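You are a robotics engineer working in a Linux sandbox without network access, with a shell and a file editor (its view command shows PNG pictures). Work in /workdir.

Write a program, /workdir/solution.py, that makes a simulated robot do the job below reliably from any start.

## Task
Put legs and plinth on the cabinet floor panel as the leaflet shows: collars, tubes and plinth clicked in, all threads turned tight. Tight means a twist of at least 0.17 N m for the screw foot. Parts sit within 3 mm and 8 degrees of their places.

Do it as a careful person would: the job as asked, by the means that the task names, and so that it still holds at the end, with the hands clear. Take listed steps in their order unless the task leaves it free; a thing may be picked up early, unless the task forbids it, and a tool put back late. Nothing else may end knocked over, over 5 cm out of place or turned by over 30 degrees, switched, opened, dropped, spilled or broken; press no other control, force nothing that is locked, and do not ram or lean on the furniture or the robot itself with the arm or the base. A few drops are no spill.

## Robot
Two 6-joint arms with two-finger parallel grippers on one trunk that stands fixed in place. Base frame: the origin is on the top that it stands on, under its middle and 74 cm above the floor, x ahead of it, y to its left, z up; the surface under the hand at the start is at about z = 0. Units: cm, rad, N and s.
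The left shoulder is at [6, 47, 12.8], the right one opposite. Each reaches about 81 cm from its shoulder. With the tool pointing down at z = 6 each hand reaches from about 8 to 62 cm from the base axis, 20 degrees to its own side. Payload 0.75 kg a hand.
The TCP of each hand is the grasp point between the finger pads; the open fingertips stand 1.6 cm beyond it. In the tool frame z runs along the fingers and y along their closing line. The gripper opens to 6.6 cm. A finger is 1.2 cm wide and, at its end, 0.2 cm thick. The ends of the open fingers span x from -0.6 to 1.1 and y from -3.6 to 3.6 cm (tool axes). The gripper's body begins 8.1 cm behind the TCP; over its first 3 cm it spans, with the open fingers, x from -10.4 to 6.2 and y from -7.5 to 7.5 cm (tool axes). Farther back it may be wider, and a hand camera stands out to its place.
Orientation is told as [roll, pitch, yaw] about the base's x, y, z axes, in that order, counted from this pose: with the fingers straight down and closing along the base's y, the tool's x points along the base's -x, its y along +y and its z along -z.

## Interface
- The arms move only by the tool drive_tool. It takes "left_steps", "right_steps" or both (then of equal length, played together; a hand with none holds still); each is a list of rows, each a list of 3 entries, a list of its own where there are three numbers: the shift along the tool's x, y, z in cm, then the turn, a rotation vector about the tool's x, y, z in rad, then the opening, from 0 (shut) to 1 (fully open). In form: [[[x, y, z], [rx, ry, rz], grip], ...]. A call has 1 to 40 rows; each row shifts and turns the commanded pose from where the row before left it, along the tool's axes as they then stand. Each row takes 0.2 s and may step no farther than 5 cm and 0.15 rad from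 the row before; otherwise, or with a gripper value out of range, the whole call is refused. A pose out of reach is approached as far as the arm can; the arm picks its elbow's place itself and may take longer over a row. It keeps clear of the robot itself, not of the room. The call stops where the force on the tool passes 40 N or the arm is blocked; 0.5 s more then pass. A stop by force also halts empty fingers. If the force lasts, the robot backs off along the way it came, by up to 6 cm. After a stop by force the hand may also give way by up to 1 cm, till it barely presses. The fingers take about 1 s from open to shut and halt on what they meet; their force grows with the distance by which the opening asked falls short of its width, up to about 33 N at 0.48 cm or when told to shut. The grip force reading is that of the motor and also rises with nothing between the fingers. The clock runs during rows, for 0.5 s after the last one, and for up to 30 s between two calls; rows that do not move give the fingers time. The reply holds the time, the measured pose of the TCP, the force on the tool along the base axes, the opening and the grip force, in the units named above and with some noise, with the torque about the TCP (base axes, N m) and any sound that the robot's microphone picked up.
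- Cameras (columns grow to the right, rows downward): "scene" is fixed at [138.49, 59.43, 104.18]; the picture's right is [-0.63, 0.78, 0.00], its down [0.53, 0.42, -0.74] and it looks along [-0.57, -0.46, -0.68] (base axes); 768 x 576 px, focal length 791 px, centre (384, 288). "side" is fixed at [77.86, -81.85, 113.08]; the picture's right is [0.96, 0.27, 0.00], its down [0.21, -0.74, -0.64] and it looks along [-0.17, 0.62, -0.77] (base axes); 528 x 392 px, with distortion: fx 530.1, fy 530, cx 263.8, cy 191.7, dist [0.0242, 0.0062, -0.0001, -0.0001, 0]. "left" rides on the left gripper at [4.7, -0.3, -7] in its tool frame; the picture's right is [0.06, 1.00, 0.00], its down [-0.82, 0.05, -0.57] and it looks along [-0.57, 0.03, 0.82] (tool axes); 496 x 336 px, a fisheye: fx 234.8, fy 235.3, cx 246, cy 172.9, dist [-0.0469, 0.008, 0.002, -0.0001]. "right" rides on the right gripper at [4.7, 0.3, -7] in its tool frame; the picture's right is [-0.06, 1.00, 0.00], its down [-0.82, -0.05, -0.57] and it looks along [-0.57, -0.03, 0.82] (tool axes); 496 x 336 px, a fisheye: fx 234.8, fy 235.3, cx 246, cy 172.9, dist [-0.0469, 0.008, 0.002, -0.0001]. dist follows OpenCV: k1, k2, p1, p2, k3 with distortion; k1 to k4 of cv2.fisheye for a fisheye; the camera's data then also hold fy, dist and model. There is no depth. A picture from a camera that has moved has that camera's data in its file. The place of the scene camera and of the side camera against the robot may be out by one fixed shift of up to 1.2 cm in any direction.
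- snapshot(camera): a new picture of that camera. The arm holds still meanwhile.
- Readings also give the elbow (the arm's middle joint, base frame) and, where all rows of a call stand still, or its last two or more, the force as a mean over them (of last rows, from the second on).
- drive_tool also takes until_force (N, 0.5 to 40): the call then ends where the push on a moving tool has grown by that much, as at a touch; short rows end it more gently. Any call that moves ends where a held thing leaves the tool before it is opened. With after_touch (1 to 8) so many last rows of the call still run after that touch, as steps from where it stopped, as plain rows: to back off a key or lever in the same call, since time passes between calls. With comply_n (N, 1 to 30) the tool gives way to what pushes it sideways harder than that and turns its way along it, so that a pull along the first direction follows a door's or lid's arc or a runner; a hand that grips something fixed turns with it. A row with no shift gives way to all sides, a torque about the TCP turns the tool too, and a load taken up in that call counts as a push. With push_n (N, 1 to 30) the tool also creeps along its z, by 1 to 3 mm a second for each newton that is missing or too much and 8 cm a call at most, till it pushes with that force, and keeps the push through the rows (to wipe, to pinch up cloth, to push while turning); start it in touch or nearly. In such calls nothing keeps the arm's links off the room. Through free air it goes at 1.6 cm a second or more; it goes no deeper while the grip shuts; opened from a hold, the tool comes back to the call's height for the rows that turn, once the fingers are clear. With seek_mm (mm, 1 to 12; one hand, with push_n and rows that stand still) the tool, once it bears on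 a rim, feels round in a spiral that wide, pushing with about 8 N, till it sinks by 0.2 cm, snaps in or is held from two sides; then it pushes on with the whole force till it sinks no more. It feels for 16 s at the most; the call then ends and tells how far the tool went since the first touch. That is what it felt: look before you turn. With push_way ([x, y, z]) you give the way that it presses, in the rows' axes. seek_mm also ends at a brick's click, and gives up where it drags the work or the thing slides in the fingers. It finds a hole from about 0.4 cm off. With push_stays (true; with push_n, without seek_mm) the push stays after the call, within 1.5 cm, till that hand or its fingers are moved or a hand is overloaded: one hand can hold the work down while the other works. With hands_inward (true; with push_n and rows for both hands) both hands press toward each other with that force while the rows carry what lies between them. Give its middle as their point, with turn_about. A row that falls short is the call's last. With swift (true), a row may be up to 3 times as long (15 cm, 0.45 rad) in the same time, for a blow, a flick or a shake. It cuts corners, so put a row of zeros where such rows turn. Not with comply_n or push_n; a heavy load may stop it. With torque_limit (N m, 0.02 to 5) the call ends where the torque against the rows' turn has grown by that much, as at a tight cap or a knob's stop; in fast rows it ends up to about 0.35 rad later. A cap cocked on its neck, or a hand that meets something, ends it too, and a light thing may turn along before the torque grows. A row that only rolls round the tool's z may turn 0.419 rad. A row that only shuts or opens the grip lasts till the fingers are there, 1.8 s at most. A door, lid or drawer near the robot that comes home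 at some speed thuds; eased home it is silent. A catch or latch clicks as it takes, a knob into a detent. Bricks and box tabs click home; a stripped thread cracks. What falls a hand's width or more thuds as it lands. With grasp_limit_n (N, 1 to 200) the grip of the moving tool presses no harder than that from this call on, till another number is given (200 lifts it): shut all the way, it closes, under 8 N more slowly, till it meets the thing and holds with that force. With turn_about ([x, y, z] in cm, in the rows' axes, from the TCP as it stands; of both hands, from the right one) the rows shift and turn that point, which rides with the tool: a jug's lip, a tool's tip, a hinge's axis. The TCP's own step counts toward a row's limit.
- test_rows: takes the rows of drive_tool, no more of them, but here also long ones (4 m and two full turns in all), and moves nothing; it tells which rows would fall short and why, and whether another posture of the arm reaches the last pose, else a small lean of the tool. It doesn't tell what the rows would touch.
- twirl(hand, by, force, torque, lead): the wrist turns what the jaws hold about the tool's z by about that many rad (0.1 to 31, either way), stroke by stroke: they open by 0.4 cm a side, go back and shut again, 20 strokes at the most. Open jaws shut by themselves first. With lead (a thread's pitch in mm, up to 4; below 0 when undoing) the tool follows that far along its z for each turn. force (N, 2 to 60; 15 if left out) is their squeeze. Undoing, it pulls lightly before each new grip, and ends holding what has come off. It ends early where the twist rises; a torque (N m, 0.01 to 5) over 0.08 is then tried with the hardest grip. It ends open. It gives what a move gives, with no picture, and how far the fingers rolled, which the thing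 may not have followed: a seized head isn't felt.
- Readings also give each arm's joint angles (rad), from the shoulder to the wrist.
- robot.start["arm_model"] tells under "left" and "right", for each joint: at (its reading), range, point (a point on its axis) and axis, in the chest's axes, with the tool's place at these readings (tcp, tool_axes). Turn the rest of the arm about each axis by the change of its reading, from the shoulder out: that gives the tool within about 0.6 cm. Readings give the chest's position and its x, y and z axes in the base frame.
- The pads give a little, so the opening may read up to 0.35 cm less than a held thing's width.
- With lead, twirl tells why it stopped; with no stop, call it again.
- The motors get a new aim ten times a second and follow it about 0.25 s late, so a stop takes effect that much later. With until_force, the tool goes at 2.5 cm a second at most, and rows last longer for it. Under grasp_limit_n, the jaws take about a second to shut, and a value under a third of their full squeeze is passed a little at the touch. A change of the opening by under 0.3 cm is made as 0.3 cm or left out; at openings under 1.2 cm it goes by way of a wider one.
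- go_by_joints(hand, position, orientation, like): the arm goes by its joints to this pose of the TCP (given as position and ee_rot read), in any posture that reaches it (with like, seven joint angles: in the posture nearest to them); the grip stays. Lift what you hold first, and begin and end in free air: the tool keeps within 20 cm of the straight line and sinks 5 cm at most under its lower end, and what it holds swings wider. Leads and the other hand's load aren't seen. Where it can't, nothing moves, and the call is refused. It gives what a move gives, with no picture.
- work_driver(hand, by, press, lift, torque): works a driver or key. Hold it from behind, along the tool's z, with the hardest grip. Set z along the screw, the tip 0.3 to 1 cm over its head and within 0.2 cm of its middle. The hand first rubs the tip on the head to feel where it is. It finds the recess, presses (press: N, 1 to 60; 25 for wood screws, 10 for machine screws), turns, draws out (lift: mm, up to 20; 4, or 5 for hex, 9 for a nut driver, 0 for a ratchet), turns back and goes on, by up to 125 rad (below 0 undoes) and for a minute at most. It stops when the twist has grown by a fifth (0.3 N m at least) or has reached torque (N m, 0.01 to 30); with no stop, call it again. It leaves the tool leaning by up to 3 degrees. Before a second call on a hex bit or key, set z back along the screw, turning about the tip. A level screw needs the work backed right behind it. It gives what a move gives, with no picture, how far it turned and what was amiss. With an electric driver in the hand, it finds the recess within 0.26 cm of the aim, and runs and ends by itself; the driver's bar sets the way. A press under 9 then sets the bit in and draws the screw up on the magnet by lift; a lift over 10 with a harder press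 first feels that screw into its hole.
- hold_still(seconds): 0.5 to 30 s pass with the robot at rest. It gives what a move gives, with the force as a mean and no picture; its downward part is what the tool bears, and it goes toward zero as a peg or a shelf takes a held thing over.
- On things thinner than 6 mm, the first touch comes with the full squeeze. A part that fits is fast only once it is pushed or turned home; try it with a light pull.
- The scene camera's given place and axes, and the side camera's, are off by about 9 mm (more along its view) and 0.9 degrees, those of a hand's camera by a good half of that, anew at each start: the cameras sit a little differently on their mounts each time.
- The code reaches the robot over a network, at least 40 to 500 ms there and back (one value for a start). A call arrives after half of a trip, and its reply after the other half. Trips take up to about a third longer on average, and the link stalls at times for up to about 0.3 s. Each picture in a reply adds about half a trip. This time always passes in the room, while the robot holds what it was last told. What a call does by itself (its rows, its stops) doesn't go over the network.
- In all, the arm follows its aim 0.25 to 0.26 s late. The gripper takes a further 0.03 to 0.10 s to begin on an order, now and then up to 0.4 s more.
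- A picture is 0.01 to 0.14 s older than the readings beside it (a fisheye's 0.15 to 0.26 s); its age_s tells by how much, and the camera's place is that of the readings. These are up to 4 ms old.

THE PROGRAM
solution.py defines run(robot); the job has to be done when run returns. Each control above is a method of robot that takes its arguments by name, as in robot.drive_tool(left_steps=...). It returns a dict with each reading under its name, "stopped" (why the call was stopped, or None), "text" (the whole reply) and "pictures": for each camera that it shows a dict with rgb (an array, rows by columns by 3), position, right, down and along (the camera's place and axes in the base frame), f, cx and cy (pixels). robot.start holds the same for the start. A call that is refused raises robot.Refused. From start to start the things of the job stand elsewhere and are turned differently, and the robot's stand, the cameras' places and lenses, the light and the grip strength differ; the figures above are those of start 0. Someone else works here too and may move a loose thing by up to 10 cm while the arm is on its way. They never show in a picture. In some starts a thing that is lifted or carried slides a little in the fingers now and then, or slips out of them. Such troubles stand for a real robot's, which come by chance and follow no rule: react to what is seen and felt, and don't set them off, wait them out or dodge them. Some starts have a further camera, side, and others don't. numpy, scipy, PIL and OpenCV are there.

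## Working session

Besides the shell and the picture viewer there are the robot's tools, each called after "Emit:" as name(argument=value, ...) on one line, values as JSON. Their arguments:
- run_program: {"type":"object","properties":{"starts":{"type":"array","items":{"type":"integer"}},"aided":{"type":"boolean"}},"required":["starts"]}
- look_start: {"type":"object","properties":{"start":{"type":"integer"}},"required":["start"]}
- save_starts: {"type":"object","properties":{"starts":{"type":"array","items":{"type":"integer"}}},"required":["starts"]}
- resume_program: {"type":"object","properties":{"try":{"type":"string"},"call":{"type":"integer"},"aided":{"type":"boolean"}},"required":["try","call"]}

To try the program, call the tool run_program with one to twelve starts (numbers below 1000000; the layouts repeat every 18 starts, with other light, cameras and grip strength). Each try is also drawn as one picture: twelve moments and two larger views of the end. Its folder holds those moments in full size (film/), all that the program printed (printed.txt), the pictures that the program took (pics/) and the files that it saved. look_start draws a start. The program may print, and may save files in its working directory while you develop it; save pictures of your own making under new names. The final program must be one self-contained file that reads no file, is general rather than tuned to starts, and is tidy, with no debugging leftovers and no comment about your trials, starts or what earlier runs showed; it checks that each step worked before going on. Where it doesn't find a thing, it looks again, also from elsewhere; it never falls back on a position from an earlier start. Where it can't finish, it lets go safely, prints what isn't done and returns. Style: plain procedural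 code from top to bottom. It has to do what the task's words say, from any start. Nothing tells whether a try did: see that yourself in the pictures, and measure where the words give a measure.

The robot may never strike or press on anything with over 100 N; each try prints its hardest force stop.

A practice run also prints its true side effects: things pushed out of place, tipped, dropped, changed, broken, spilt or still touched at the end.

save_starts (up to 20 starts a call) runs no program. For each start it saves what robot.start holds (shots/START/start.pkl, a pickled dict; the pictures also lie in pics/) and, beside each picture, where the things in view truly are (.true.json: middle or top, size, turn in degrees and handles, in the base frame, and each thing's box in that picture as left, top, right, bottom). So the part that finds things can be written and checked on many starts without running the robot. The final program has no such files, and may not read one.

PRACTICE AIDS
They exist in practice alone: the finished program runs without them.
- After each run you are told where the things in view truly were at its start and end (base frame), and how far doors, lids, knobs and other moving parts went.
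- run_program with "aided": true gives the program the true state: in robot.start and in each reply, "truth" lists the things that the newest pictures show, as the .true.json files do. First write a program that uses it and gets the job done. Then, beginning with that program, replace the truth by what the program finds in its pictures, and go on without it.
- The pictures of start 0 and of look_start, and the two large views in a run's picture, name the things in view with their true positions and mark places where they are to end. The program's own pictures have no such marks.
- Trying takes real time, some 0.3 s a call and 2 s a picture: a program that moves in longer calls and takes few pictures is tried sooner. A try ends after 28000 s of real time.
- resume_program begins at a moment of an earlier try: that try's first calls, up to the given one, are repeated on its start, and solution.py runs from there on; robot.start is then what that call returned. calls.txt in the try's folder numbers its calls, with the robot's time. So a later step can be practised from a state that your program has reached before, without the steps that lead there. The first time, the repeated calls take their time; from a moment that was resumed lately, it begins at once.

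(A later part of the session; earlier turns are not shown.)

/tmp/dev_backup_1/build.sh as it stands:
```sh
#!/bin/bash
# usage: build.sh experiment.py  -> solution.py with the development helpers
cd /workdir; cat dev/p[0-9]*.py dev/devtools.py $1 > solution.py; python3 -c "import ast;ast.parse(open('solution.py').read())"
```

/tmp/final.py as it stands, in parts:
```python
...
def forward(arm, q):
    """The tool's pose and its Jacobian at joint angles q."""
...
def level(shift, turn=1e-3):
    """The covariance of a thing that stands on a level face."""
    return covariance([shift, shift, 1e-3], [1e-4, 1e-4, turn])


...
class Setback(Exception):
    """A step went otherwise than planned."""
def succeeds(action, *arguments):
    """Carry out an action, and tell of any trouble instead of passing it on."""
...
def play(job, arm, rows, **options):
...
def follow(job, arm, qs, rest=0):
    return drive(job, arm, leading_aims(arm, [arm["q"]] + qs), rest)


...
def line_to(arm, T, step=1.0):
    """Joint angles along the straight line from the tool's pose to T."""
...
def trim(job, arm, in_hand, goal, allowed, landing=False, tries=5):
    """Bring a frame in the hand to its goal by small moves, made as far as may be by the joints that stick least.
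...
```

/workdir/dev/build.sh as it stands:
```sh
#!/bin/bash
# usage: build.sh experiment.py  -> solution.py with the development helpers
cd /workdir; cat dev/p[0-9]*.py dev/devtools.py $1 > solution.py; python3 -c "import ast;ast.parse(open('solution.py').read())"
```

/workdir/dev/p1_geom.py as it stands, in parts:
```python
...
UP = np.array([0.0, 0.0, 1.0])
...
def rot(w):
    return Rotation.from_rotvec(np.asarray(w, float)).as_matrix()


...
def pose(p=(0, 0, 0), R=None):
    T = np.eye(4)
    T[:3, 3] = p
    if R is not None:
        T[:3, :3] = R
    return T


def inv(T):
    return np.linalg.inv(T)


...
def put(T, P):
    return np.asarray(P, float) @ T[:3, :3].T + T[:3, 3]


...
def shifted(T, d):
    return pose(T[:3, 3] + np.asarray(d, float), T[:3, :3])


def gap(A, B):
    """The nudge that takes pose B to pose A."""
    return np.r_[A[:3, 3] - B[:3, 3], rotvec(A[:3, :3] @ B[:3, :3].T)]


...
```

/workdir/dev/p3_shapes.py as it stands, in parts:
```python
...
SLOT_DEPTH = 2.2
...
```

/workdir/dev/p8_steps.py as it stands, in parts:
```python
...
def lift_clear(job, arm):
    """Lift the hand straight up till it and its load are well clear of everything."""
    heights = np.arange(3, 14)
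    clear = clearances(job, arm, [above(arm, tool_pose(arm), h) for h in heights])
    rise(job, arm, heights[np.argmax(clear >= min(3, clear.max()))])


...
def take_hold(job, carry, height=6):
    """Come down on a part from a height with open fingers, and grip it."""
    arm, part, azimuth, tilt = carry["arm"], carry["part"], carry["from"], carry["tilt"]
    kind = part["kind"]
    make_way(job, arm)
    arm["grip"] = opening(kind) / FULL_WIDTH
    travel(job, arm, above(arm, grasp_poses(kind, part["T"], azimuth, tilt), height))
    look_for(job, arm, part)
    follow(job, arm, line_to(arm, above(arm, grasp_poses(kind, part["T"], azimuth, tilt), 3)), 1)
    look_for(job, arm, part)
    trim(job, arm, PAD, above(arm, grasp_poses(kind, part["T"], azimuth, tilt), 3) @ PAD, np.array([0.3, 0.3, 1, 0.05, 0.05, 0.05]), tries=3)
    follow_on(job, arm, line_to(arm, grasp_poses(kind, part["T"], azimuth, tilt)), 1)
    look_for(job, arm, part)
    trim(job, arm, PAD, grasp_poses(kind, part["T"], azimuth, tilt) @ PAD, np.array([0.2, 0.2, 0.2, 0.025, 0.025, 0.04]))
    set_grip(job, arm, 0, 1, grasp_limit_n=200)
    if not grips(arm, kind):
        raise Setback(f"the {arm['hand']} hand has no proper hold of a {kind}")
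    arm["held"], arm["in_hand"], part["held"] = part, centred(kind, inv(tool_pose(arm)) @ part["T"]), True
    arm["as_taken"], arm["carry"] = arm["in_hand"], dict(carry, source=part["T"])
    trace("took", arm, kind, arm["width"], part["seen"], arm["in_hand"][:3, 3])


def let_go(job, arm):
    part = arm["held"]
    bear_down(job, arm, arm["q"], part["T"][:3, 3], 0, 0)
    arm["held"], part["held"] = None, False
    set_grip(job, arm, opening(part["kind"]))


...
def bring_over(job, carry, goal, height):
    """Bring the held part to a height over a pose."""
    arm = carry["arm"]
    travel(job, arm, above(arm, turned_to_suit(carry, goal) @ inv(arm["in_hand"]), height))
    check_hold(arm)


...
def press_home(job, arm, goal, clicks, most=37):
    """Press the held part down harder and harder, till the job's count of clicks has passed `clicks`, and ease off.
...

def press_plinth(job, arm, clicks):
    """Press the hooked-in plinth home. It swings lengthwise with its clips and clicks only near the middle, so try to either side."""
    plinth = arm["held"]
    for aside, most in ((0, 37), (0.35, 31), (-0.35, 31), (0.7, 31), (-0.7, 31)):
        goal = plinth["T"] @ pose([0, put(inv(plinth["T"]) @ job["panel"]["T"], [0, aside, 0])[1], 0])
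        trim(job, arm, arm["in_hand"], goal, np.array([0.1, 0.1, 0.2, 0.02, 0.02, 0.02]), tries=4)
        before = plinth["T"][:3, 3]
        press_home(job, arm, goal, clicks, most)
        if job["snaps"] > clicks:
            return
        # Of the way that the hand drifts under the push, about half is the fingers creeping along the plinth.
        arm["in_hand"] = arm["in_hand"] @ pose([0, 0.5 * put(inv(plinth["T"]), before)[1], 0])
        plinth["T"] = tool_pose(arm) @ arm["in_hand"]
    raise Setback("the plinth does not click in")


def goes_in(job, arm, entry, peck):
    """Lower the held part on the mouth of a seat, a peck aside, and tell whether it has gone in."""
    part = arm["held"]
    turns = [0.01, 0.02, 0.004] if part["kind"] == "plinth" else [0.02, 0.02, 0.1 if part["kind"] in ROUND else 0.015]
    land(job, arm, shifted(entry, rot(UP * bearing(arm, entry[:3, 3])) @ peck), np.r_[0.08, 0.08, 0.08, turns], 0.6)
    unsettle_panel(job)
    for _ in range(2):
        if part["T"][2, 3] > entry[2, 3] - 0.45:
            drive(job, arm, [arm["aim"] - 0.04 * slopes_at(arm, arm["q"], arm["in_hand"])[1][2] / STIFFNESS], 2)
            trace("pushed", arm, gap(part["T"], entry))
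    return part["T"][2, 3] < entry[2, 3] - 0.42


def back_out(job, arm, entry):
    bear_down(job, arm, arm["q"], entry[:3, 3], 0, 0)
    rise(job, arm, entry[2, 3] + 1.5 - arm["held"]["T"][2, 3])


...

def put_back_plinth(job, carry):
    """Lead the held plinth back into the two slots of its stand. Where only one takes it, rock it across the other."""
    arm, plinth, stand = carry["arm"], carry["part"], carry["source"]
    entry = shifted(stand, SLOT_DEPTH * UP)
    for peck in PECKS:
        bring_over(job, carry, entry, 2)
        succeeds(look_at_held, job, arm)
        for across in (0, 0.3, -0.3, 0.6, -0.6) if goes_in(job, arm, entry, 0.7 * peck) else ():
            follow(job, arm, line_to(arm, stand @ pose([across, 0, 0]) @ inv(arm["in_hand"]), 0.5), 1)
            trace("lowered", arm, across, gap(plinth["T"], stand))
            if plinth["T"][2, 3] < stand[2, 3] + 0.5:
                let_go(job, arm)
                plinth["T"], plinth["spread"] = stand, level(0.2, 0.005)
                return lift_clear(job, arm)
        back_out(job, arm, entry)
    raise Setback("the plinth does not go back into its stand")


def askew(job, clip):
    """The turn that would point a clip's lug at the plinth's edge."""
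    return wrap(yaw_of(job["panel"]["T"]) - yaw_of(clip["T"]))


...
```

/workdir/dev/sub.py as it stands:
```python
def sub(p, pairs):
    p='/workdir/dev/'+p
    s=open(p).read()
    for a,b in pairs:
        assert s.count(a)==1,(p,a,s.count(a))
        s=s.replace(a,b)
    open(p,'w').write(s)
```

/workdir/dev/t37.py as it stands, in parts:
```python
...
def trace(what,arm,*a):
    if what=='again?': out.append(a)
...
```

```bash
cd /workdir/dev; python3 - <<'E'
import re
s=open('p8_steps.py').read()
a=s.index('def press_plinth'); b=s.index('def goes_in')
s=s[:a]+'''def press_plinth(job, arm, clicks):
    """Press the hooked-in plinth home. It swings lengthwise with its clips and clicks only near the middle,
    so shift it to and fro, farther each time; some 3 mm of each shift are lost in play."""
    plinth = arm["held"]
    to_middle = put(inv(plinth["T"]), job["panel"]["T"][:3, 3])[1]
    for shift, most in ((to_middle, 37), (0.7, 31), (-1.1, 31), (1.5, 31), (-1.9, 31)):
        goal = plinth["T"] @ pose([0, shift, 0])
        trim(job, arm, arm["in_hand"], goal, np.array([0.1, 0.1, 0.2, 0.02, 0.02, 0.02]), tries=4)
        press_home(job, arm, goal, clicks, most)
        if job["snaps"] > clicks:
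            return
    raise Setback("the plinth does not click in")


'''+s[b:]
a=s.index('def put_back_plinth'); b=s.index('def askew')
s=s[:a]+'''def sinks_into_stand(job, arm, stand):
    """Lower the held plinth into its stand's two slots, rocking it where only one takes it, and tell whether it is down."""
    if goes_in(job, arm, shifted(stand, SLOT_DEPTH * UP), np.zeros(3)):
        for across in (0, 0.4, -0.4, 0.8, -0.8):
            follow(job, arm, line_to(arm, stand @ pose([across, 0, 0]) @ inv(arm["in_hand"]), 0.5), 1)
            trace("lowered", arm, across, gap(arm["held"]["T"], stand))
            if arm["held"]["T"][2, 3] < stand[2, 3] + 0.5:
                return True
    return False


def put_back_plinth(job, carry):
    """Lead the held plinth back into its stand, by the posture in which the arm took it."""
    arm, plinth, entry = carry["arm"], carry["part"], shifted(carry["source"], SLOT_DEPTH * UP)
    for n, across in enumerate(0.13 * np.array([0, 1, -1, 0, 2, -2, 1, -1, 3, -3, 2, -2, 4, -4, 0])):
        if n:
            back_out(job, arm, entry)
        bring_over(job, carry, entry, 2)
        succeeds(look_at_held, job, arm)
        taken_at = put(forward(arm["real"], carry["posture"])[0] @ arm["as_taken"], np.array([[across, -8, 0], [across, 8, 0]]))
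        stand = pose(taken_at.mean(0), rot(UP * np.arctan2(*((taken_at[1] - taken_at[0])[:2] * [-1, 1]))))
        trace("stand", arm, across, gap(stand, carry["source"]))
        if sinks_into_stand(job, arm, stand):
            let_go(job, arm)
            plinth["T"], plinth["spread"] = carry["source"], level(0.2, 0.005)
            return lift_clear(job, arm)
    raise Setback("the plinth does not go back into its stand")


'''+s[b:]
s=s.replace('dict(carry, source=part["T"])','dict(carry, source=part["T"], posture=arm["q"])')
open('p8_steps.py','w').write(s)
E
grep -n "def yaw_of" -A3 p1_geom.py; grep -n "source" p*.py; sed -n 1,60p p7_plan.py
```

```text
62:def yaw_of(T):
63-    return np.arctan2(T[1, 0], T[0, 0])
64-
65-
p7_plan.py:140:    source, here, carries = other["T"], both_hands(job, other, other["T"]), []
p7_plan.py:149:            other["T"] = source
p7_plan.py:160:    return min(carries + [dict(carry, goal=carry["source"], to=carry["from"], cost=1e3)], key=lambda c: c["cost"])
p8_steps.py:78:    arm["as_taken"], arm["carry"] = arm["in_hand"], dict(carry, source=part["T"], posture=arm["q"])
p8_steps.py:255:    arm, plinth, entry = carry["arm"], carry["part"], shifted(carry["source"], SLOT_DEPTH * UP)
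p8_steps.py:263:        trace("stand", arm, across, gap(stand, carry["source"]))
p8_steps.py:266:            plinth["T"], plinth["spread"] = carry["source"], level(0.2, 0.005)
p9_job.py:86:        arm["held"].update(held=False, T=arm["carry"]["source"])

# ---------------------------------------------------------------- choosing how to hold a part

PAD = pose([0.3, 0, 0.8])
GRIP_AT = {"collar": [0, 0, 2.9], "tube": [0, 0, 4.2], "foot": [0, 0, 3.6], "clip": [0, 0, 1.15], "plinth": [-2.2, 0, 5.3]}
GRIP_WIDTH = {"collar": 4.26, "tube": 3.33, "foot": 5.1, "clip": 4.48, "plinth": 1.2}
ROUND = ("collar", "tube", "foot")
# Over the panel's face: where a part's origin meets its seat, and where it ends.
MOUTH = {"collar": 0.0, "tube": 2.36, "clip": 8.54, "foot": 8.54, "plinth": 3.96}
HOME = {"collar": -1.0, "tube": 0.4, "clip": 2.36, "foot": 5.9, "plinth": 2.7}
SOCKET = np.array([-3.4, 0, 0])
TILTS = np.arange(0, 1.01, 0.1)
AZIMUTHS = np.radians(np.arange(0, 360, 7.5))
FULL_STRETCH = 59.6
# What one more carry weighs against an awkward grip.
DETOUR = 1.8


def opening(kind):
    return min(FULL_WIDTH, GRIP_WIDTH[kind] + 1.8)


def grasp_poses(kind, where, azimuths, tilts):
    azimuths, tilts = np.broadcast_arrays(azimuths, tilts)
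    T = np.tile(pose(put(where, GRIP_AT[kind])), (azimuths.size, 1, 1))
    T[:, :3, :3] = approach(yaw_of(where) + azimuths.ravel(), tilts.ravel())
    return (T @ inv(PAD)).reshape(azimuths.shape + (4, 4))


def least_distance(things, T, points):
    return distance(things, points @ T[:, :3, :3].transpose(0, 2, 1) + T[:, None, :3, 3]).min(1)


def hand_clearance(things, T, width):
    """For tool poses: how far the fingers' blades stay from what stands about, and the rest of the hand from everything."""
    near = [t for t in things if distance([t], T[:, :3, 3]).min() < 16]
    blades = np.vstack([BLADE_POINTS + [0, width / 2, 0], BLADE_POINTS * [1, -1, 1] - [0, width / 2, 0]])
    standing = [t for t in near if t["kind"] not in ("panel", "board") and distance([t], T[:1, :3, 3])[0] < 8]
    return np.minimum(least_distance(standing, T, blades), least_distance(near, T, hand_points(width, False)))


def grasp_costs(job, arm, part, where, rise=3.0, without=()):
    """How awkward it is to hold a part at a pose, by azimuth from its own x axis and by tilt; the hand must also rise."""
    kind, p = part["kind"], where[:3, 3]
    T = grasp_poses(kind, where, AZIMUTHS[:, None], TILTS)
    spare = FULL_STRETCH - np.maximum(stretch(arm, T), stretch(arm, T + pose(rise * UP) - np.eye(4)))
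    swing, bent = wrap(yaw_of(where) + AZIMUTHS[:, None] - bearing(arm, p)), wrist_bend(arm, T)
    elbow = elbow_clearance(job, arm, T)
    ok = (spare > 0) & (np.abs(swing) < 1.25) & (bent > 0.22) & (elbow > 1.8)
    if kind == "plinth":
        ok &= np.abs(np.cos(AZIMUTHS[:, None])) < 0.01
    cost = np.full(spare.shape, np.inf)
    if ok.any():
        things = [t for t in obstacles(job, part, *without) if "hole" not in t or np.linalg.norm(t["T"][:2, 3] - p[:2]) > 1]
        clear = hand_clearance(things, T[ok], opening(kind))
        if kind == "clip":
            feet = [t for t in job["things"] if t["kind"] == "foot" and "hole" in t]
            clear = np.minimum(clear, 2 * hand_clearance([thing("lug", where)] + feet, T[ok], GRIP_WIDTH[kind]) + 0.6)
        if kind == "plinth":
            clear = np.minimum(clear, least_distance([thing(kind, where)], T[ok], BODY_POINTS))
```

```bash
cd /workdir/dev; python3 - <<'E'
from sub import sub
sub('p8_steps.py',[
('''        taken_at = put(forward(arm["real"], carry["posture"])[0] @ arm["as_taken"], np.array([[across, -8, 0], [across, 8, 0]]))
        stand = pose(taken_at.mean(0), rot(UP * np.arctan2(*((taken_at[1] - taken_at[0])[:2] * [-1, 1]))))
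''','''        stand = forward(arm["real"], carry["posture"])[0] @ arm["as_taken"] @ pose([across, 0, 0])
'''),
])
E
cd ..; dev/build.sh dev/e20.py
```

```text
(no output)
```

Emit:
run_program(starts=[3615,3600,3605,14,3606,10], aided=true)

```text
start 3615: the program ran to its end; ended at 1208 s after 713 calls; force stops 2, the hardest at 40 N; side effects: none; picture: runs/040_start3615/film.png
truly, at the start (base frame, cm): plinth clip middle [63.5, 31.7, 1.7], turned 90.0 degrees; plinth clip middle [63.5, 40.7, 1.7], turned 90.0 degrees; leg collar middle [66.7, -20.5, 2.6], turned 90.0 degrees; leg tube middle [66.7, -29.5, 5.0], turned 90.0 degrees; screw foot middle [52.5, 31.7, 3.0], turned 90.0 degrees; leg collar middle [58.9, -29.5, 2.6], turned 90.0 degrees; leg tube middle [58.9, -20.5, 5.0], turned 90.0 degrees; screw foot middle [43.8, 31.7, 3.0], turned 90.0 degrees; leg collar middle [51.1, -20.5, 2.6], turned 90.0 degrees; leg tube middle [51.1, -29.5, 5.0], turned 90.0 degrees; screw foot middle [52.5, 40.7, 3.0], turned 90.0 degrees; leg collar middle [43.3, -29.5, 2.6], turned 90.0 degrees; leg tube middle [43.3, -20.5, 5.0], turned 90.0 degrees; screw foot middle [43.8, 40.7, 3.0], turned 90.0 degrees; plinth middle [42.9, 5.5, 5.5], turned 90.0 degrees; leg leaflet middle [20.5, 8.5, 13.3], turned 82.0 degrees
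truly, at the end (base frame, cm): plinth clip middle [54.7, -8.0, 5.9], turned 90.0 degrees; plinth clip middle [54.6, 19.0, 5.9], turned 89.0 degrees; leg collar middle [55.7, 19.0, 3.4], turned 149.0 degrees; leg tube middle [55.6, -8.0, 7.2], turned 111.0 degrees; screw foot middle [52.5, 31.7, 3.0], turned 90.0 degrees; leg collar middle [58.9, -29.5, 2.6], turned 90.0 degrees; leg tube middle [55.7, 19.0, 7.2], turned 142.0 degrees; screw foot middle [43.8, 31.7, 3.0], turned 90.0 degrees; leg collar middle [51.1, -20.5, 2.6], turned 90.0 degrees; leg tube middle [51.1, -29.5, 5.0], turned 90.0 degrees; screw foot middle [52.5, 40.7, 3.0], turned 90.0 degrees; leg collar middle [55.6, -8.0, 3.4], turned 78.0 degrees; leg tube middle [43.3, -20.5, 5.0], turned 90.0 degrees; screw foot middle [43.8, 40.7, 3.0], turned 90.0 degrees; plinth middle [51.1, 5.5, 7.3], turned 91.0 degrees; leg leaflet middle [20.5, 8.5, 13.3], turned 82.0 degrees

start 3600: the program ran to its end; ended at 962 s after 572 calls; force stops 3, the hardest at 43 N; side effects: none; picture: runs/040_start3600/film.png
truly, at the start (base frame, cm): plinth clip middle [63.5, 31.7, 1.7], turned 90.0 degrees; plinth clip middle [63.5, 40.7, 1.7], turned 90.0 degrees; leg collar middle [66.7, -20.5, 2.6], turned 90.0 degrees; leg tube middle [66.7, -29.5, 5.0], turned 90.0 degrees; screw foot middle [52.5, 31.7, 3.0], turned 90.0 degrees; leg collar middle [58.9, -29.5, 2.6], turned 90.0 degrees; leg tube middle [58.9, -20.5, 5.0], turned 90.0 degrees; screw foot middle [43.8, 31.7, 3.0], turned 90.0 degrees; leg collar middle [51.1, -20.5, 2.6], turned 90.0 degrees; leg tube middle [51.1, -29.5, 5.0], turned 90.0 degrees; screw foot middle [52.5, 40.7, 3.0], turned 90.0 degrees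; leg collar middle [43.3, -29.5, 2.6], turned 90.0 degrees; leg tube middle [43.3, -20.5, 5.0], turned 90.0 degrees; screw foot middle [43.8, 40.7, 3.0], turned 90.0 degrees; plinth middle [42.9, 5.5, 5.5], turned 90.0 degrees; leg leaflet middle [20.3, 3.0, 13.3], turned 78.0 degrees
truly, at the end (base frame, cm): plinth clip middle [54.6, -8.0, 5.9], turned 88.0 degrees; plinth clip middle [54.5, 19.0, 5.9], turned 88.0 degrees; leg collar middle [55.6, 18.9, 3.4], turned 133.0 degrees; leg tube middle [55.5, -8.1, 7.2], turned 112.0 degrees; screw foot middle [52.5, 31.6, 3.0], turned 90.0 degrees; leg collar middle [58.9, -29.6, 2.6], turned 90.0 degrees; leg tube middle [55.6, 18.9, 7.2], turned 134.0 degrees; screw foot middle [43.8, 31.6, 3.0], turned 90.0 degrees; leg collar middle [51.1, -20.6, 2.6], turned 90.0 degrees; leg tube middle [51.1, -29.6, 5.0], turned 90.0 degrees; screw foot middle [52.5, 40.6, 3.0], turned 90.0 degrees; leg collar middle [55.5, -8.1, 3.4], turned 105.0 degrees; leg tube middle [43.3, -20.6, 5.0], turned 90.0 degrees; screw foot middle [43.8, 40.6, 3.0], turned 90.0 degrees; plinth middle [50.9, 5.5, 7.3], turned 90.0 degrees; grey kit board middle [55.0, 5.4, 1.6], turned 90.0 degrees

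start 3605: the program ran to its end; ended at 953 s after 578 calls; force stops 1, the hardest at 40 N; side effects: none; picture: runs/040_start3605/film.png
truly, at the start (base frame, cm): plinth clip middle [63.5, 31.7, 1.7], turned 90.0 degrees; plinth clip middle [63.5, 40.7, 1.7], turned 90.0 degrees; leg collar middle [66.7, -20.5, 2.6], turned 90.0 degrees; leg tube middle [66.7, -29.5, 5.0], turned 90.0 degrees; screw foot middle [52.5, 31.7, 3.0], turned 90.0 degrees; leg collar middle [58.9, -29.5, 2.6], turned 90.0 degrees; leg tube middle [58.9, -20.5, 5.0], turned 90.0 degrees; screw foot middle [43.8, 31.7, 3.0], turned 90.0 degrees; leg collar middle [51.1, -20.5, 2.6], turned 90.0 degrees; leg tube middle [51.1, -29.5, 5.0], turned 90.0 degrees; screw foot middle [52.5, 40.7, 3.0], turned 90.0 degrees; leg collar middle [43.3, -29.5, 2.6], turned 90.0 degrees; leg tube middle [43.3, -20.5, 5.0], turned 90.0 degrees; screw foot middle [43.8, 40.7, 3.0], turned 90.0 degrees; plinth middle [42.9, 5.5, 5.5], turned 90.0 degrees; leg leaflet middle [17.6, 2.4, 13.3], turned 88.0 degrees
truly, at the end (base frame, cm): plinth clip middle [54.7, -7.9, 5.9], turned 82.0 degrees; plinth clip middle [54.6, 19.1, 5.9], turned 82.0 degrees; leg collar middle [55.7, 19.0, 3.4], turned 170.0 degrees; leg tube middle [55.6, -8.0, 7.2], turned 113.0 degrees; screw foot middle [52.5, 31.7, 3.0], turned 90.0 degrees; leg collar middle [58.9, -29.5, 2.6], turned 90.0 degrees; leg tube middle [55.6, 19.0, 7.2], turned 160.0 degrees; screw foot middle [43.8, 31.7, 3.0], turned 90.0 degrees; leg collar middle [51.1, -20.5, 2.6], turned 90.0 degrees; leg tube middle [51.1, -29.5, 5.0], turned 90.0 degrees; screw foot middle [52.5, 40.7, 3.0], turned 90.0 degrees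; leg collar middle [55.6, -8.0, 3.4], turned 98.0 degrees; leg tube middle [43.3, -20.5, 5.0], turned 90.0 degrees; screw foot middle [43.8, 40.7, 3.0], turned 90.0 degrees; plinth middle [51.1, 5.8, 7.3], turned 90.0 degrees; grey kit board middle [55.0, 5.5, 1.6], turned 90.0 degrees

start 14: the program ran to its end; ended at 1186 s after 610 calls; force stops 1, the hardest at 40 N; side effects: none; picture: runs/040_start14/film.png
truly, at the start (base frame, cm): plinth clip middle [63.5, 31.7, 1.7], turned 90.0 degrees; plinth clip middle [63.5, 40.7, 1.7], turned 90.0 degrees; leg collar middle [66.7, -20.5, 2.6], turned 90.0 degrees; leg tube middle [66.7, -29.5, 5.0], turned 90.0 degrees; screw foot middle [52.5, 31.7, 3.0], turned 90.0 degrees; leg collar middle [58.9, -29.5, 2.6], turned 90.0 degrees; leg tube middle [58.9, -20.5, 5.0], turned 90.0 degrees; screw foot middle [43.8, 31.7, 3.0], turned 90.0 degrees; leg collar middle [51.1, -20.5, 2.6], turned 90.0 degrees; leg tube middle [51.1, -29.5, 5.0], turned 90.0 degrees; screw foot middle [52.5, 40.7, 3.0], turned 90.0 degrees; leg collar middle [43.3, -29.5, 2.6], turned 90.0 degrees; leg tube middle [43.3, -20.5, 5.0], turned 90.0 degrees; screw foot middle [43.8, 40.7, 3.0], turned 90.0 degrees; plinth middle [42.9, 5.5, 5.5], turned 90.0 degrees; leg leaflet middle [20.9, 8.6, 13.3], turned 88.0 degrees
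truly, at the end (base frame, cm): plinth clip middle [54.7, -8.1, 5.9], turned 90.0 degrees; plinth clip middle [54.7, 18.9, 5.9], turned 90.0 degrees; leg collar middle [55.8, 18.9, 3.4], turned 150.0 degrees; leg tube middle [55.6, -8.1, 7.2], turned 112.0 degrees; screw foot middle [52.5, 31.7, 3.0], turned 90.0 degrees; leg collar middle [58.9, -29.5, 2.6], turned 90.0 degrees; leg tube middle [55.7, 18.9, 7.2], turned 172.0 degrees; screw foot middle [43.8, 31.7, 3.0], turned 90.0 degrees; leg collar middle [51.1, -20.5, 2.6], turned 90.0 degrees; leg tube middle [51.1, -29.5, 5.0], turned 90.0 degrees; screw foot middle [52.5, 40.7, 3.0], turned 90.0 degrees; leg collar middle [55.6, -8.1, 3.4], turned 88.0 degrees; leg tube middle [43.3, -20.5, 5.0], turned 90.0 degrees; screw foot middle [43.8, 40.7, 3.0], turned 90.0 degrees; plinth middle [51.1, 5.4, 7.4], turned 90.0 degrees; leg leaflet middle [20.9, 8.6, 13.3], turned 88.0 degrees

start 3606: the program ran to its end; ended at 915 s after 486 calls; force stops 1, the hardest at 40 N; side effects: none; picture: runs/040_start3606/film.png
truly, at the start (base frame, cm): plinth clip middle [63.5, 31.7, 1.7], turned 90.0 degrees; plinth clip middle [63.5, 40.7, 1.7], turned 90.0 degrees; leg collar middle [66.7, -20.5, 2.6], turned 90.0 degrees; leg tube middle [66.7, -29.5, 5.0], turned 90.0 degrees; screw foot middle [52.5, 31.7, 3.0], turned 90.0 degrees; leg collar middle [58.9, -29.5, 2.6], turned 90.0 degrees; leg tube middle [58.9, -20.5, 5.0], turned 90.0 degrees; screw foot middle [43.8, 31.7, 3.0], turned 90.0 degrees; leg collar middle [51.1, -20.5, 2.6], turned 90.0 degrees; leg tube middle [51.1, -29.5, 5.0], turned 90.0 degrees; screw foot middle [52.5, 40.7, 3.0], turned 90.0 degrees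; leg collar middle [43.3, -29.5, 2.6], turned 90.0 degrees; leg tube middle [43.3, -20.5, 5.0], turned 90.0 degrees; screw foot middle [43.8, 40.7, 3.0], turned 90.0 degrees; plinth middle [42.9, 5.5, 5.5], turned 90.0 degrees; leg leaflet middle [17.9, 5.1, 13.3], turned 88.0 degrees
truly, at the end (base frame, cm): plinth clip middle [54.6, -8.0, 5.9], turned 89.0 degrees; plinth clip middle [54.5, 19.0, 5.9], turned 90.0 degrees; leg collar middle [55.5, 19.0, 3.4], turned 142.0 degrees; leg tube middle [55.5, -8.0, 7.2], turned 112.0 degrees; screw foot middle [52.5, 31.7, 3.0], turned 90.0 degrees; leg collar middle [58.9, -29.5, 2.6], turned 90.0 degrees; leg tube middle [55.5, 19.0, 7.2], turned 171.0 degrees; screw foot middle [43.8, 31.7, 3.0], turned 90.0 degrees; leg collar middle [51.1, -20.5, 2.6], turned 90.0 degrees; leg tube middle [51.1, -29.5, 5.0], turned 90.0 degrees; screw foot middle [52.5, 40.7, 3.0], turned 90.0 degrees; leg collar middle [55.5, -8.0, 3.4], turned 105.0 degrees; leg tube middle [43.3, -20.5, 5.0], turned 90.0 degrees; screw foot middle [43.8, 40.7, 3.0], turned 90.0 degrees; plinth middle [50.9, 5.5, 7.3], turned 91.0 degrees; grey kit board middle [55.0, 5.5, 1.6], turned 90.0 degrees

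start 10: the program ran to its end; ended at 1049 s after 598 calls; force stops 3, the hardest at 40 N; side effects: none; picture: runs/040_start10/film.png
truly, at the start (base frame, cm): plinth clip middle [63.5, 31.7, 1.7], turned 90.0 degrees; plinth clip middle [63.5, 40.7, 1.7], turned 90.0 degrees; leg collar middle [66.7, -20.5, 2.6], turned 90.0 degrees; leg tube middle [66.7, -29.5, 5.0], turned 90.0 degrees; screw foot middle [52.5, 31.7, 3.0], turned 90.0 degrees; leg collar middle [58.9, -29.5, 2.6], turned 90.0 degrees; leg tube middle [58.9, -20.5, 5.0], turned 90.0 degrees; screw foot middle [43.8, 31.7, 3.0], turned 90.0 degrees; leg collar middle [51.1, -20.5, 2.6], turned 90.0 degrees; leg tube middle [51.1, -29.5, 5.0], turned 90.0 degrees; screw foot middle [52.5, 40.7, 3.0], turned 90.0 degrees; leg collar middle [43.3, -29.5, 2.6], turned 90.0 degrees; leg tube middle [43.3, -20.5, 5.0], turned 90.0 degrees; screw foot middle [43.8, 40.7, 3.0], turned 90.0 degrees; plinth middle [42.9, 5.5, 5.5], turned 90.0 degrees
truly, at the end (base frame, cm): plinth clip middle [54.6, -7.8, 5.9], turned 88.0 degrees; plinth clip middle [54.4, 19.2, 5.9], turned 88.0 degrees; leg collar middle [55.5, 19.2, 3.4], turned 172.0 degrees; leg tube middle [55.5, -7.8, 7.2], turned 114.0 degrees; screw foot middle [52.5, 31.6, 3.0], turned 90.0 degrees; leg collar middle [58.9, -29.6, 2.6], turned 90.0 degrees; leg tube middle [55.5, 19.2, 7.2], turned 163.0 degrees; screw foot middle [43.8, 31.6, 3.0], turned 90.0 degrees; leg collar middle [51.1, -20.6, 2.6], turned 90.0 degrees; leg tube middle [51.1, -29.6, 5.0], turned 90.0 degrees; screw foot middle [52.5, 40.6, 3.0], turned 90.0 degrees; leg collar middle [55.5, -7.8, 3.4], turned 92.0 degrees; leg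 tube middle [43.3, -20.6, 5.0], turned 90.0 degrees; screw foot middle [43.8, 40.6, 3.0], turned 90.0 degrees; plinth middle [50.9, 5.7, 7.3], turned 91.0 degrees; leg leaflet middle [22.3, 6.9, 13.3], turned 86.0 degrees
```

```bash
cd /workdir; for r in 3615 3600 3605 14 3606 10; do echo "=== $r"; grep  "MODE" runs/040_start$r/log.txt; awk '/Setback: FAULT/{n++} n>=1' runs/040_start$r/log.txt | grep "Setback\|landed\|lowered\|pressed\|TRUTH.*board\|TRUTH.*leaflet\|Not done\|fitted\|askew" | sed -e 's/collar [^;]*; //g; s/tube [^;]*; //g; s/foot [^;]*; //g; s/board.*//; s/leaflet.*//; s/np.float64//g' | awk '/landed/{printf "L(%s) ", $0; next} {print}' | sed -e 's/  landed plinth //g' | cut -c1-330 | head -60; done
```

```text
=== 3615
MODE {'back': 3, 'dy': -0.45}
Setback: FAULT.
L([ 0.13 -0.01 -0.    0.01  0.    0.01]) L([ 0.01 -0.07  0.01 -0.    0.    0.  ]) L([-0.03  0.12 -0.05  0.01  0.01 -0.  ])   lowered 0 [-0.13 -0.09  0.02 -0.   -0.   -0.01]
  askew [(0, (0.0)), (2, (-0.1))]
Setback: FAULT.
L([-0.22  0.05 -1.04  0.01  0.02 -0.01])   lowered 0 [-0.08 -0.02  0.01  0.    0.   -0.01]
  askew [(0, (0.1)), (2, (0.1))]
Setback: FAULT.
L([-0.15 -0.29 -0.23 -0.   -0.   -0.01])   lowered 0 [-0.02 -0.74  1.56 -0.03 -0.01 -0.  ]
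  lowered 0.4 [-0.02 -0.76  1.56 -0.03 -0.01 -0.  ]
  lowered -0.4 [-0.05 -0.79  1.58 -0.03 -0.02 -0.01]
  lowered 0.8 [ 0.18 -0.86  1.54 -0.02 -0.   -0.01]
  lowered -0.8 [-0.24 -0.63  1.6  -0.03 -0.03 -0.01]
L([ 0.07 -0.01  0.   -0.    0.01  0.01]) L([ 0.14  0.07 -0.06  0.   -0.   -0.  ]) L([-0.2  -0.04 -0.08 -0.    0.02 -0.  ]) L([-0.34 -0.12 -0.27 -0.    0.02 -0.01])   lowered 0 [-0.14 -0.57  1.58 -0.02 -0.   -0.  ]
  lowered 0.4 [-0.11 -0.6   1.58 -0.02 -0.   -0.  ]
  lowered -0.4 [-0.16 -0.62  1.61 -0.03 -0.01 -0.01]
  lowered 0.8 [ 0.05 -0.65  1.58 -0.02  0.01 -0.01]
  lowered -0.8 [-0.36 -0.6   1.64 -0.03 -0.03 -0.01]
L([-0.04 -0.06 -0.22 -0.01  0.02  0.  ]) L([-0.07 -0.08 -0.05  0.    0.   -0.  ]) L([ 0.04 -0.4  -0.17 -0.01  0.01 -0.  ])   lowered 0 [-0.04 -0.98  1.49 -0.03 -0.01 -0.01]
  lowered 0.4 [ 0.02 -0.98  1.48 -0.03 -0.01 -0.01]
  lowered -0.4 [-0.03 -0.97  1.53 -0.04 -0.02 -0.  ]
  lowered 0.8 [ 0.17 -0.96  1.48 -0.03  0.   -0.  ]
  lowered -0.8 [-0.22 -0.07  0.68 -0.01 -0.02 -0.  ]
L([ 0.1   0.09 -0.12 -0.01  0.01  0.01]) L([-0.08 -0.25 -0.1  -0.01  0.01 -0.  ]) L([ 0.05  0.04 -0.05  0.    0.01  0.  ]) L([-0.09  0.07 -0.12  0.    0.01 -0.  ]) L([-0.09 -0.03 -0.15  0.    0.02 -0.  ]) L([ 0.13 -0.07 -0.04  0.    0.    0.  ]) L([-0.04 -0.26 -0.17 -0.    0.01 -0.01])   lowered 0 [-0.01 -0.82  1.51 -0.03 -0.01 
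  lowered 0.4 [ 0.02 -0.84  1.49 -0.03 -0.   -0.  ]
  lowered -0.4 [-0.03 -0.84  1.52 -0.03 -0.02 -0.  ]
  lowered 0.8 [ 0.12 -0.85  1.48 -0.02  0.   -0.  ]
  lowered -0.8 [-0.35 -0.14  0.81 -0.01 -0.03 -0.  ]
Setback: the plinth does not go back into its stand.
  askew [(0, (0.2)), (2, (0.5))]
L([-0.13 -0.05 -1.18  0.01  0.02  0.  ])   lowered [-0.04  0.01 -0.04  0.    0.01 -0.  ]
   TRUTH clip [54.6, -7.9, 5.9] y82; clip [54.7, 19.1, 5.9] y83; plinth [51.2, 6.0, 7.3] y90; 
  pressed 0 [-0.04  0.11 -0.02] [9.83, -7.37, 32.06]
   TRUTH clip [54.5, -7.7, 6.0] y75 TILT 1; clip [54.7, 19.3, 5.9] y75; plinth [51.0, 6.6, 7.4] y90; 
  pressed 0 [-0.15 -0.02 -0.02] [17.86, -15.39, 35.63]
   TRUTH clip [54.7, -8.0, 5.9] y90; clip [54.7, 19.0, 5.9] y89; plinth [51.0, 5.5, 7.5] y90; 
  pressed 1 [-0.02  0.24 -0.07] [-7.0, 1.96, 31.29]
  askew [(0, (0.7)), (2, (3.4))]
Legs and plinth are fitted.
=== 3600
MODE {'back': 3, 'dy': 0.65}
Setback: FAULT.
L([ 0.11  0.06 -0.1   0.    0.    0.  ]) L([-0.11 -0.01 -0.29  0.01  0.01 -0.  ])   lowered 0 [-0.08 -0.58  1.49 -0.02 -0.01 -0.  ]
  lowered 0.4 [-0.07 -0.59  1.5  -0.02 -0.01 -0.  ]
  lowered -0.4 [-0.12 -0.62  1.52 -0.03 -0.02 -0.  ]
  lowered 0.8 [ 0.19 -0.71  1.46 -0.02  0.   -0.01]
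  lowered -0.8 [-0.31 -0.48  1.56 -0.03 -0.03 -0.01]
L([ 0.04 -0.13 -0.33  0.    0.01  0.  ])   lowered 0 [ 0.1  -0.62  1.5  -0.02 -0.01  0.  ]
  lowered 0.4 [ 0.13 -0.65  1.51 -0.03 -0.01  0.  ]
  lowered -0.4 [ 0.09 -0.67  1.53 -0.03 -0.02  0.  ]
  lowered 0.8 [ 0.32 -0.71  1.49 -0.02  0.   -0.  ]
  lowered -0.8 [-0.16 -0.47  1.54 -0.02 -0.03 -0.01]
L([ 0.03  0.07 -0.12  0.    0.01 -0.  ]) L([ 0.1   0.17 -0.06  0.01  0.01  0.  ]) L([ 0.09 -0.01 -0.12 -0.    0.01  0.  ])   lowered 0 [ 0.63  0.48  1.51 -0.01 -0.    0.02]
  lowered 0.4 [ 0.64  0.46  1.51 -0.01 -0.01  0.02]
  lowered -0.4 [ 0.62  0.41  1.52 -0.02 -0.02  0.02]
  lowered 0.8 [ 0.98  0.4   1.42 -0.01  0.    0.02]
  lowered -0.8 [ 0.04  0.35  0.37  0.   -0.02  0.01]
  askew [(0, (-0.4)), (2, (-0.4))]
Setback: FAULT.
L([-0.09 -0.09 -1.04  0.01  0.01  0.  ])   lowered 0 [-0.04 -0.   -0.06  0.    0.01  0.  ]
  askew [(0, (0.0)), (2, (-0.4))]
Setback: FAULT.
L([ 0.18  0.01 -0.02  0.    0.    0.  ]) L([ 0.2   0.03 -0.07  0.    0.    0.  ]) L([-0.05 -0.07 -0.03 -0.    0.01  0.  ])   lowered 0 [ 0.5   0.5   1.53 -0.01 -0.    0.02]
  lowered 0.4 [ 0.08 -0.27 -0.02 -0.    0.01  0.  ]
  askew [(0, (-0.0)), (2, (-0.3))]
L([-0.16  0.03 -1.11  0.02  0.02  0.  ])   lowered [-0.23  0.02 -0.14  0.01  0.   -0.  ]
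   TRUTH clip [54.5, -8.3, 5.9] y98; clip [54.7, 18.7, 5.9] y100; plinth [50.9, 4.8, 7.3] y90; 
  pressed 0 [-0.11  0.12 -0.03] [4.14, -3.64, 36.07]
   TRUTH clip [54.6, -8.1, 5.9] y86; clip [54.6, 18.9, 5.9] y88; plinth [51.0, 5.5, 7.5] y90 TILT 1; 
  pressed 1 [0.04 0.   0.01] [9.19, -10.75, 31.48]
  askew [(0, (2.7)), (2, (0.9))]
Legs and plinth are fitted.
=== 3605
MODE {'back': 3, 'dy': 0.45}
Setback: FAULT.
L([-0.02  0.1  -0.    0.    0.01  0.  ]) L([-0.01  0.15 -1.29  0.02  0.02 -0.  ])   lowered 0 [ 0.08  0.21 -0.    0.   -0.   -0.  ]
  askew [(0, (0.9)), (2, (-0.1))]
Setback: FAULT.
L([ 0.04  0.13 -0.05 -0.    0.01  0.  ]) L([ 0.15  0.17 -0.27 -0.    0.02  0.01])   lowered 0 [ 0.02 -0.11  0.06 -0.    0.   -0.  ]
  askew [(0, (0.9)), (2, (0.2))]
Setback: FAULT.
L([-0.01 -0.09 -0.03 -0.01  0.01 -0.  ]) L([ 0.07 -0.05 -0.02 -0.   -0.   -0.  ]) L([ 0.01  0.07 -0.08  0.01  0.   -0.  ]) L([ 0.16 -0.11 -0.08 -0.01  0.    0.  ]) L([ 0.05 -0.07 -0.09 -0.    0.01 -0.  ])   lowered 0 [-0.05 -0.12 -0.01  0.   -0.   -0.  ]
  askew [(0, (0.9)), (2, (0.3))]
L([-0.03  0.03 -1.21  0.01  0.02  0.  ])   lowered [-0.06  0.05 -0.02  0.   -0.   -0.  ]
   TRUTH clip [54.5, -8.1, 5.9] y94; clip [54.6, 18.9, 5.9] y94; plinth [50.8, 5.1, 7.3] y90 TILT 1; 
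  pressed 0 [ 0.01  0.21 -0.05] [15.49, -11.29, 38.16]
   TRUTH clip [54.6, -7.8, 5.9] y81; clip [54.6, 19.2, 5.9] y82 TILT 1; plinth [51.0, 5.9, 7.5] y90 TILT 1; 
  pressed 1 [ 0.17 -0.01 -0.24] [15.79, -11.34, 6.19]
  askew [(0, (0.9)), (2, (-1.2))]
Legs and plinth are fitted.
=== 14
MODE {'back': 3, 'dy': 0.65}
Setback: FAULT.
L([-0.12  0.28 -1.36  0.02  0.02 -0.  ])   lowered 0 [-0.04  0.06 -0.05  0.    0.   -0.  ]
  askew [(0, (2.4)), (2, (-0.5))]
Setback: FAULT.
L([-0.12  0.13 -0.01  0.01  0.   -0.01]) L([ 0.02  0.2  -0.14  0.01  0.01 -0.01])   lowered 0 [ 0.53  0.48  1.47 -0.01 -0.01  0.01]
  lowered 0.4 [ 0.24 -0.23  0.06  0.    0.   -0.  ]
  askew [(0, (2.5)), (2, (-0.6))]
Setback: FAULT.
L([-0.12 -0.   -1.25  0.01  0.01 -0.  ])   lowered 0 [-0.06  0.01 -0.11  0.01  0.01 -0.  ]
  askew [(0, (2.5)), (2, (-0.4))]
Setback: a plinth has slipped out of the left hand.
  askew [(0, (2.4)), (2, (-0.4))]
L([-0.07 -0.03 -1.12  0.01  0.02 -0.  ])   lowered [ 0.03 -0.02 -0.15  0.    0.    0.  ]
   TRUTH clip [54.6, -8.2, 5.9] y99; clip [54.7, 18.7, 5.9] y97; plinth [51.0, 4.9, 7.4] y90 TILT 1; 
  pressed 0 [-0.03  0.22 -0.09] [18.94, -13.71, 32.7]
   TRUTH clip [54.7, -8.1, 5.9] y90; clip [54.7, 18.9, 5.9] y91; plinth [51.0, 5.5, 7.6] y90 TILT 1; 
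  pressed 1 [ 0.1  -0.23  0.14] [13.16, -11.33, 4.4]
  askew [(0, (0.7)), (2, (-0.7))]
Legs and plinth are fitted.
=== 3606
MODE {'back': 3, 'dy': 0.65}
Setback: FAULT.
L([ 0.14  0.03 -0.1   0.    0.    0.  ])   lowered 0 [ 0.5   0.34  1.6  -0.01 -0.01  0.02]
  lowered 0.4 [ 0.66  0.32  1.55 -0.01 -0.    0.02]
  lowered -0.4 [ 0.54  0.25  1.55 -0.02 -0.01  0.01]
  lowered 0.8 [ 0.82  0.23  1.56 -0.01  0.01  0.02]
  lowered -0.8 [ 0.22  0.17  1.56 -0.02 -0.03  0.01]
L([-0.15  0.19 -1.19  0.02  0.01 -0.  ])   lowered 0 [ 0.06 -0.04 -0.05  0.01  0.   -0.  ]
  askew [(0, (0.2)), (2, (-0.3))]
Setback: FAULT.
L([-0.12  0.03 -1.2   0.02  0.02 -0.  ])   lowered 0 [-0.01  0.03 -0.03  0.01  0.   -0.  ]
  askew [(0, (0.1)), (2, (-0.7))]
Setback: FAULT.
L([-0.14  0.27 -1.23  0.03  0.01 -0.01])   lowered 0 [-0.03 -0.09 -0.06  0.    0.   -0.01]
  askew [(0, (0.3)), (2, (-0.4))]
L([-0.03  0.26 -1.3   0.02  0.02 -0.  ])   lowered [ 0.06  0.16 -0.02  0.01  0.    0.  ]
   TRUTH clip [54.5, -8.2, 5.9] y97; clip [54.5, 18.8, 5.9] y96; plinth [50.9, 4.9, 7.3] y90; 
  pressed 0 [-0.11  0.25 -0.04] [12.21, -7.76, 34.34]
   TRUTH clip [54.5, -8.1, 5.9] y89; clip [54.5, 19.0, 5.9] y90; plinth [50.9, 5.5, 7.5] y90; 
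  pressed 1 [ 0.05 -0.04 -0.01] [6.84, -8.71, 26.88]
  askew [(0, (0.9)), (2, (-0.8))]
Legs and plinth are fitted.
=== 10
MODE {'back': 3, 'dy': -0.65}
Setback: FAULT.
L([ 0.1   0.15  0.04  0.   -0.    0.  ]) L([-0.08 -0.09 -0.17  0.01 -0.01 -0.01])   lowered 0 [ 0.07 -0.62  1.61 -0.02 -0.02 -0.01]
  lowered 0.4 [ 0.1  -0.66  1.6  -0.03 -0.01 -0.01]
  lowered -0.4 [ 0.09 -0.66  1.62 -0.03 -0.02 -0.  ]
  lowered 0.8 [ 0.23 -0.72  1.59 -0.02 -0.   -0.  ]
  lowered -0.8 [-0.32 -0.21  1.22 -0.02 -0.03 -0.  ]
L([ 0.02  0.25 -1.25  0.02  0.02 -0.  ])   lowered 0 [ 0.23  0.11  0.01 -0.    0.    0.  ]
  askew [(0, (0.4)), (2, (-0.0))]
Setback: FAULT.
L([ 0.06  0.19 -0.01  0.01  0.01  0.  ])   lowered 0 [ 0.02  0.   -0.01  0.    0.   -0.  ]
  askew [(0, (0.5)), (2, (0.0))]
Setback: FAULT.
L([ 0.15 -0.24  0.    0.    0.   -0.  ]) L([ 0.08  0.01  0.   -0.01  0.01  0.01]) L([ 0.03  0.05 -0.15 -0.01  0.01 -0.  ]) L([ 0.    0.01 -0.02  0.   -0.   -0.  ]) L([-0.03 -0.02 -0.09 -0.01  0.02 -0.  ])   lowered 0 [ 0.49  0.47  1.43 -0.01  0.    0.02]
  lowered 0.4 [ 0.52  0.45  1.43 -0.01  0.    0.02]
  lowered -0.4 [ 0.52  0.4   1.47 -0.02 -0.01  0.02]
  lowered 0.8 [ 0.2  -0.3   0.15 -0.    0.01 -0.01]
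  askew [(0, (0.4)), (2, (-0.5))]
L([-0.06  0.04 -0.08  0.    0.01 -0.  ]) L([ 0.06 -0.01 -0.07  0.01  0.    0.  ]) L([-0.32 -0.   -1.28  0.02  0.03  0.  ])   lowered [-0.13 -0.14  0.    0.    0.   -0.  ]
   TRUTH clip [54.6, -8.0, 5.9] y81; clip [54.6, 19.1, 5.9] y82; plinth [51.0, 6.0, 7.3] y90; 
  pressed 0 [-0.04  0.05 -0.05] [11.56, -9.51, 34.17]
   TRUTH clip [54.7, -7.6, 5.9] y65; clip [54.7, 19.4, 5.9] y66; plinth [51.3, 7.0, 7.3] y90; 
  pressed 0 [ 0.31  0.35 -0.04] [22.39, -16.87, 30.3]
   TRUTH clip [54.7, -7.9, 5.9] y86; clip [54.6, 19.1, 5.9] y85; plinth [51.1, 5.7, 7.4] y91; 
  pressed 1 [-0.48 -0.07 -0.04] [-26.75, 18.06, -8.26]
  askew [(0, (2.3)), (2, (0.9))]
Legs and plinth are fitted.
```

```bash
cd /workdir; awk '/CHECKPOINT plinth0_0/{c++} c>=1' runs/040_start3605/log.txt | sed -e 's/collar [^;]*; //g; s/tube [^;]*; //g; s/foot [^;]*; //g' | cut -c1-260 | tail -48; echo; for r in 3615 3600 14 3606 10; do awk '/CHECKPOINT plinth0_0/{c++} c>=1' runs/040_start$r/log.txt | grep heard | cut -c1-250; done
```

```text
CHECKPOINT plinth0_0 t 889.3
    trim [ 0.03 -0.15  0.  ] [-0.4 -0.5  0.1]
    trim [0.11 0.   0.  ] [-0.4 -0.5  0.2]
    trim [-0.01  0.09 -0.  ] [-0.3 -0.1  0. ]
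    trim [-0.   -0.19  0.  ] [-0.9 -0.   0.1]
    trim [0.03 0.14 0.  ] [-0.2 -0.3 -0.1]
    trim [0.03 0.14 0.  ] [-0.2 -0.3 -0.1]
  landed plinth [-0.03  0.03 -1.21  0.01  0.02  0.  ]
  lowered [-0.06  0.05 -0.02  0.   -0.   -0.  ]
    trim [ 0.   -0.07 -0.  ] [0. 0. 0.]
   TRUTH clip [54.5, -8.1, 5.9] y94; clip [54.6, 18.9, 5.9] y94; plinth [50.8, 5.1, 7.3] y90 TILT 1; board [55.0, 5.5, 1.6] y90
  press [ 0.02  0.14 -0.02] [-1.12  1.09  8.69]
  press [ 0.05  0.13 -0.02] [ 2.63 -1.33 11.16]
  press [ 0.06  0.14 -0.03] [-14.25  11.32   5.94]
  press [ 0.08  0.15 -0.04] [12.84 -9.04 24.02]
  press [ 0.07  0.16 -0.04] [-12.76  10.33  11.37]
  press [ 0.06  0.18 -0.06] [-0.56  1.16 24.07]
  press [ 0.06  0.19 -0.07] [ 7.36 -4.8  30.69]
  press [ 0.04  0.2  -0.07] [-10.47   7.41  22.23]
  drive t 912.0 [50.22  4.99 11.39] F [-8.9, 5.5, -4.4] w 1.15 stopped in row 3 (left hand): the force on the tool passed its limit at 40 N (the readings []
  pressed 0 [ 0.01  0.21 -0.05] [15.49, -11.29, 38.16]
    trim [-0.02  0.7   0.01] [0. 0. 0.]
    trim [ 0.03  0.54 -0.19] [-0.4 -0.1 -0. ]
  drive t 915.5 [50.45  5.87 11.77] F [8.2, -7.7, -3.9] w 1.15  ['heard: pop']
    trim [-0.23 -0.32 -0.15] [-1.3 -0.1  0.3]
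  drive t 916.5 [50.4   5.84 11.63] F [21.6, -16.4, 0.8] w 1.15  ['heard: snap']
    trim [-0.14 -0.28 -0.  ] [-1.2 -0.5  0. ]
    trim [-0.08 -0.12  0.07] [-0.5 -0.7  0.1]
   TRUTH clip [54.6, -7.8, 5.9] y81; clip [54.6, 19.2, 5.9] y82 TILT 1; plinth [51.0, 5.9, 7.5] y90 TILT 1; board [55.0, 5.5, 1.6] y90
  pressed 1 [ 0.17 -0.01 -0.24] [15.79, -11.34, 6.19]
  look #166 t=924.1 seen [956. 732.] change [ 0.46 -0.5  -0.13] [ 0.6  0.2 -0. ] gain 1.30
  look #167 t=935.1 seen [570. 417.] change [ 0.01 -0.    0.  ] [-0.  0.  0.] gain 1.48
  look #168 t=944.5 seen [644. 387.] change [-0.01 -0.01 -0.01] [ 0. -0.  0.] gain 1.50
  lug 0 260 0.21 0.01
  refit #169 t=944.5 seen [106.  55.] change [ 0.03 -0.    0.06] [ 0.  0. -0.] gain 1.48
  lug 2 350 0.22 0.12
  refit #170 t=944.5 seen [117.  52.] change [-0.03  0.01 -0.1 ] [-0.  -0.   1.5] gain 1.50
  askew [(0, np.float64(0.9)), (2, np.float64(-1.2))]
The plinth has clicked in.
   TRUTH clip [54.7, -7.9, 5.9] y82; clip [54.6, 19.1, 5.9] y82; plinth [51.1, 5.8, 7.3] y90
   TRUTH clip [54.7, -7.9, 5.9] y82; clip [54.6, 19.1, 5.9] y82; plinth [51.1, 5.8, 7.3] y90
Legs and plinth are fitted.

  drive t 1171.1 [49.48  5.75 11.22] F [-11.0, 4.3, 30.8] w 1.16  ['heard: snap']
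  drive t 928.0 [51.36  7.17 11.52] F [8.1, -10.0, 31.3] w 1.15  ['heard: snap']
  drive t 1142.7 [49.22  4.8  11.71] F [2.4, -4.1, -8.3] w 1.15  ['heard: pop']
  drive t 1143.9 [49.1   4.83 11.67] F [26.7, -21.9, -0.2] w 1.15  ['heard: snap']
  drive t 878.4 [50.15  7.3  11.5 ] F [0.3, -3.7, 23.8] w 1.16  ['heard: snap']
  drive t 1008.4 [49.87  4.58 11.38] F [20.9, -14.5, 0.4] w 1.16  ['heard: pop']
  drive t 1009.5 [49.82  4.59 11.44] F [-5.5, 2.5, -12.4] w 1.16  ['heard: snap, snap']
```

```bash
cd /workdir; grep -h heard runs/0[34]*/log.txt | grep -o "heard[^']*" | sed 's/[0-9.]\+/N/g' | sort | uniq -c | sort -rn | head -20
```

```text
    377 heard: snap
      5 heard: pop
      2 heard: thud
      1 heard: snap, snap
```

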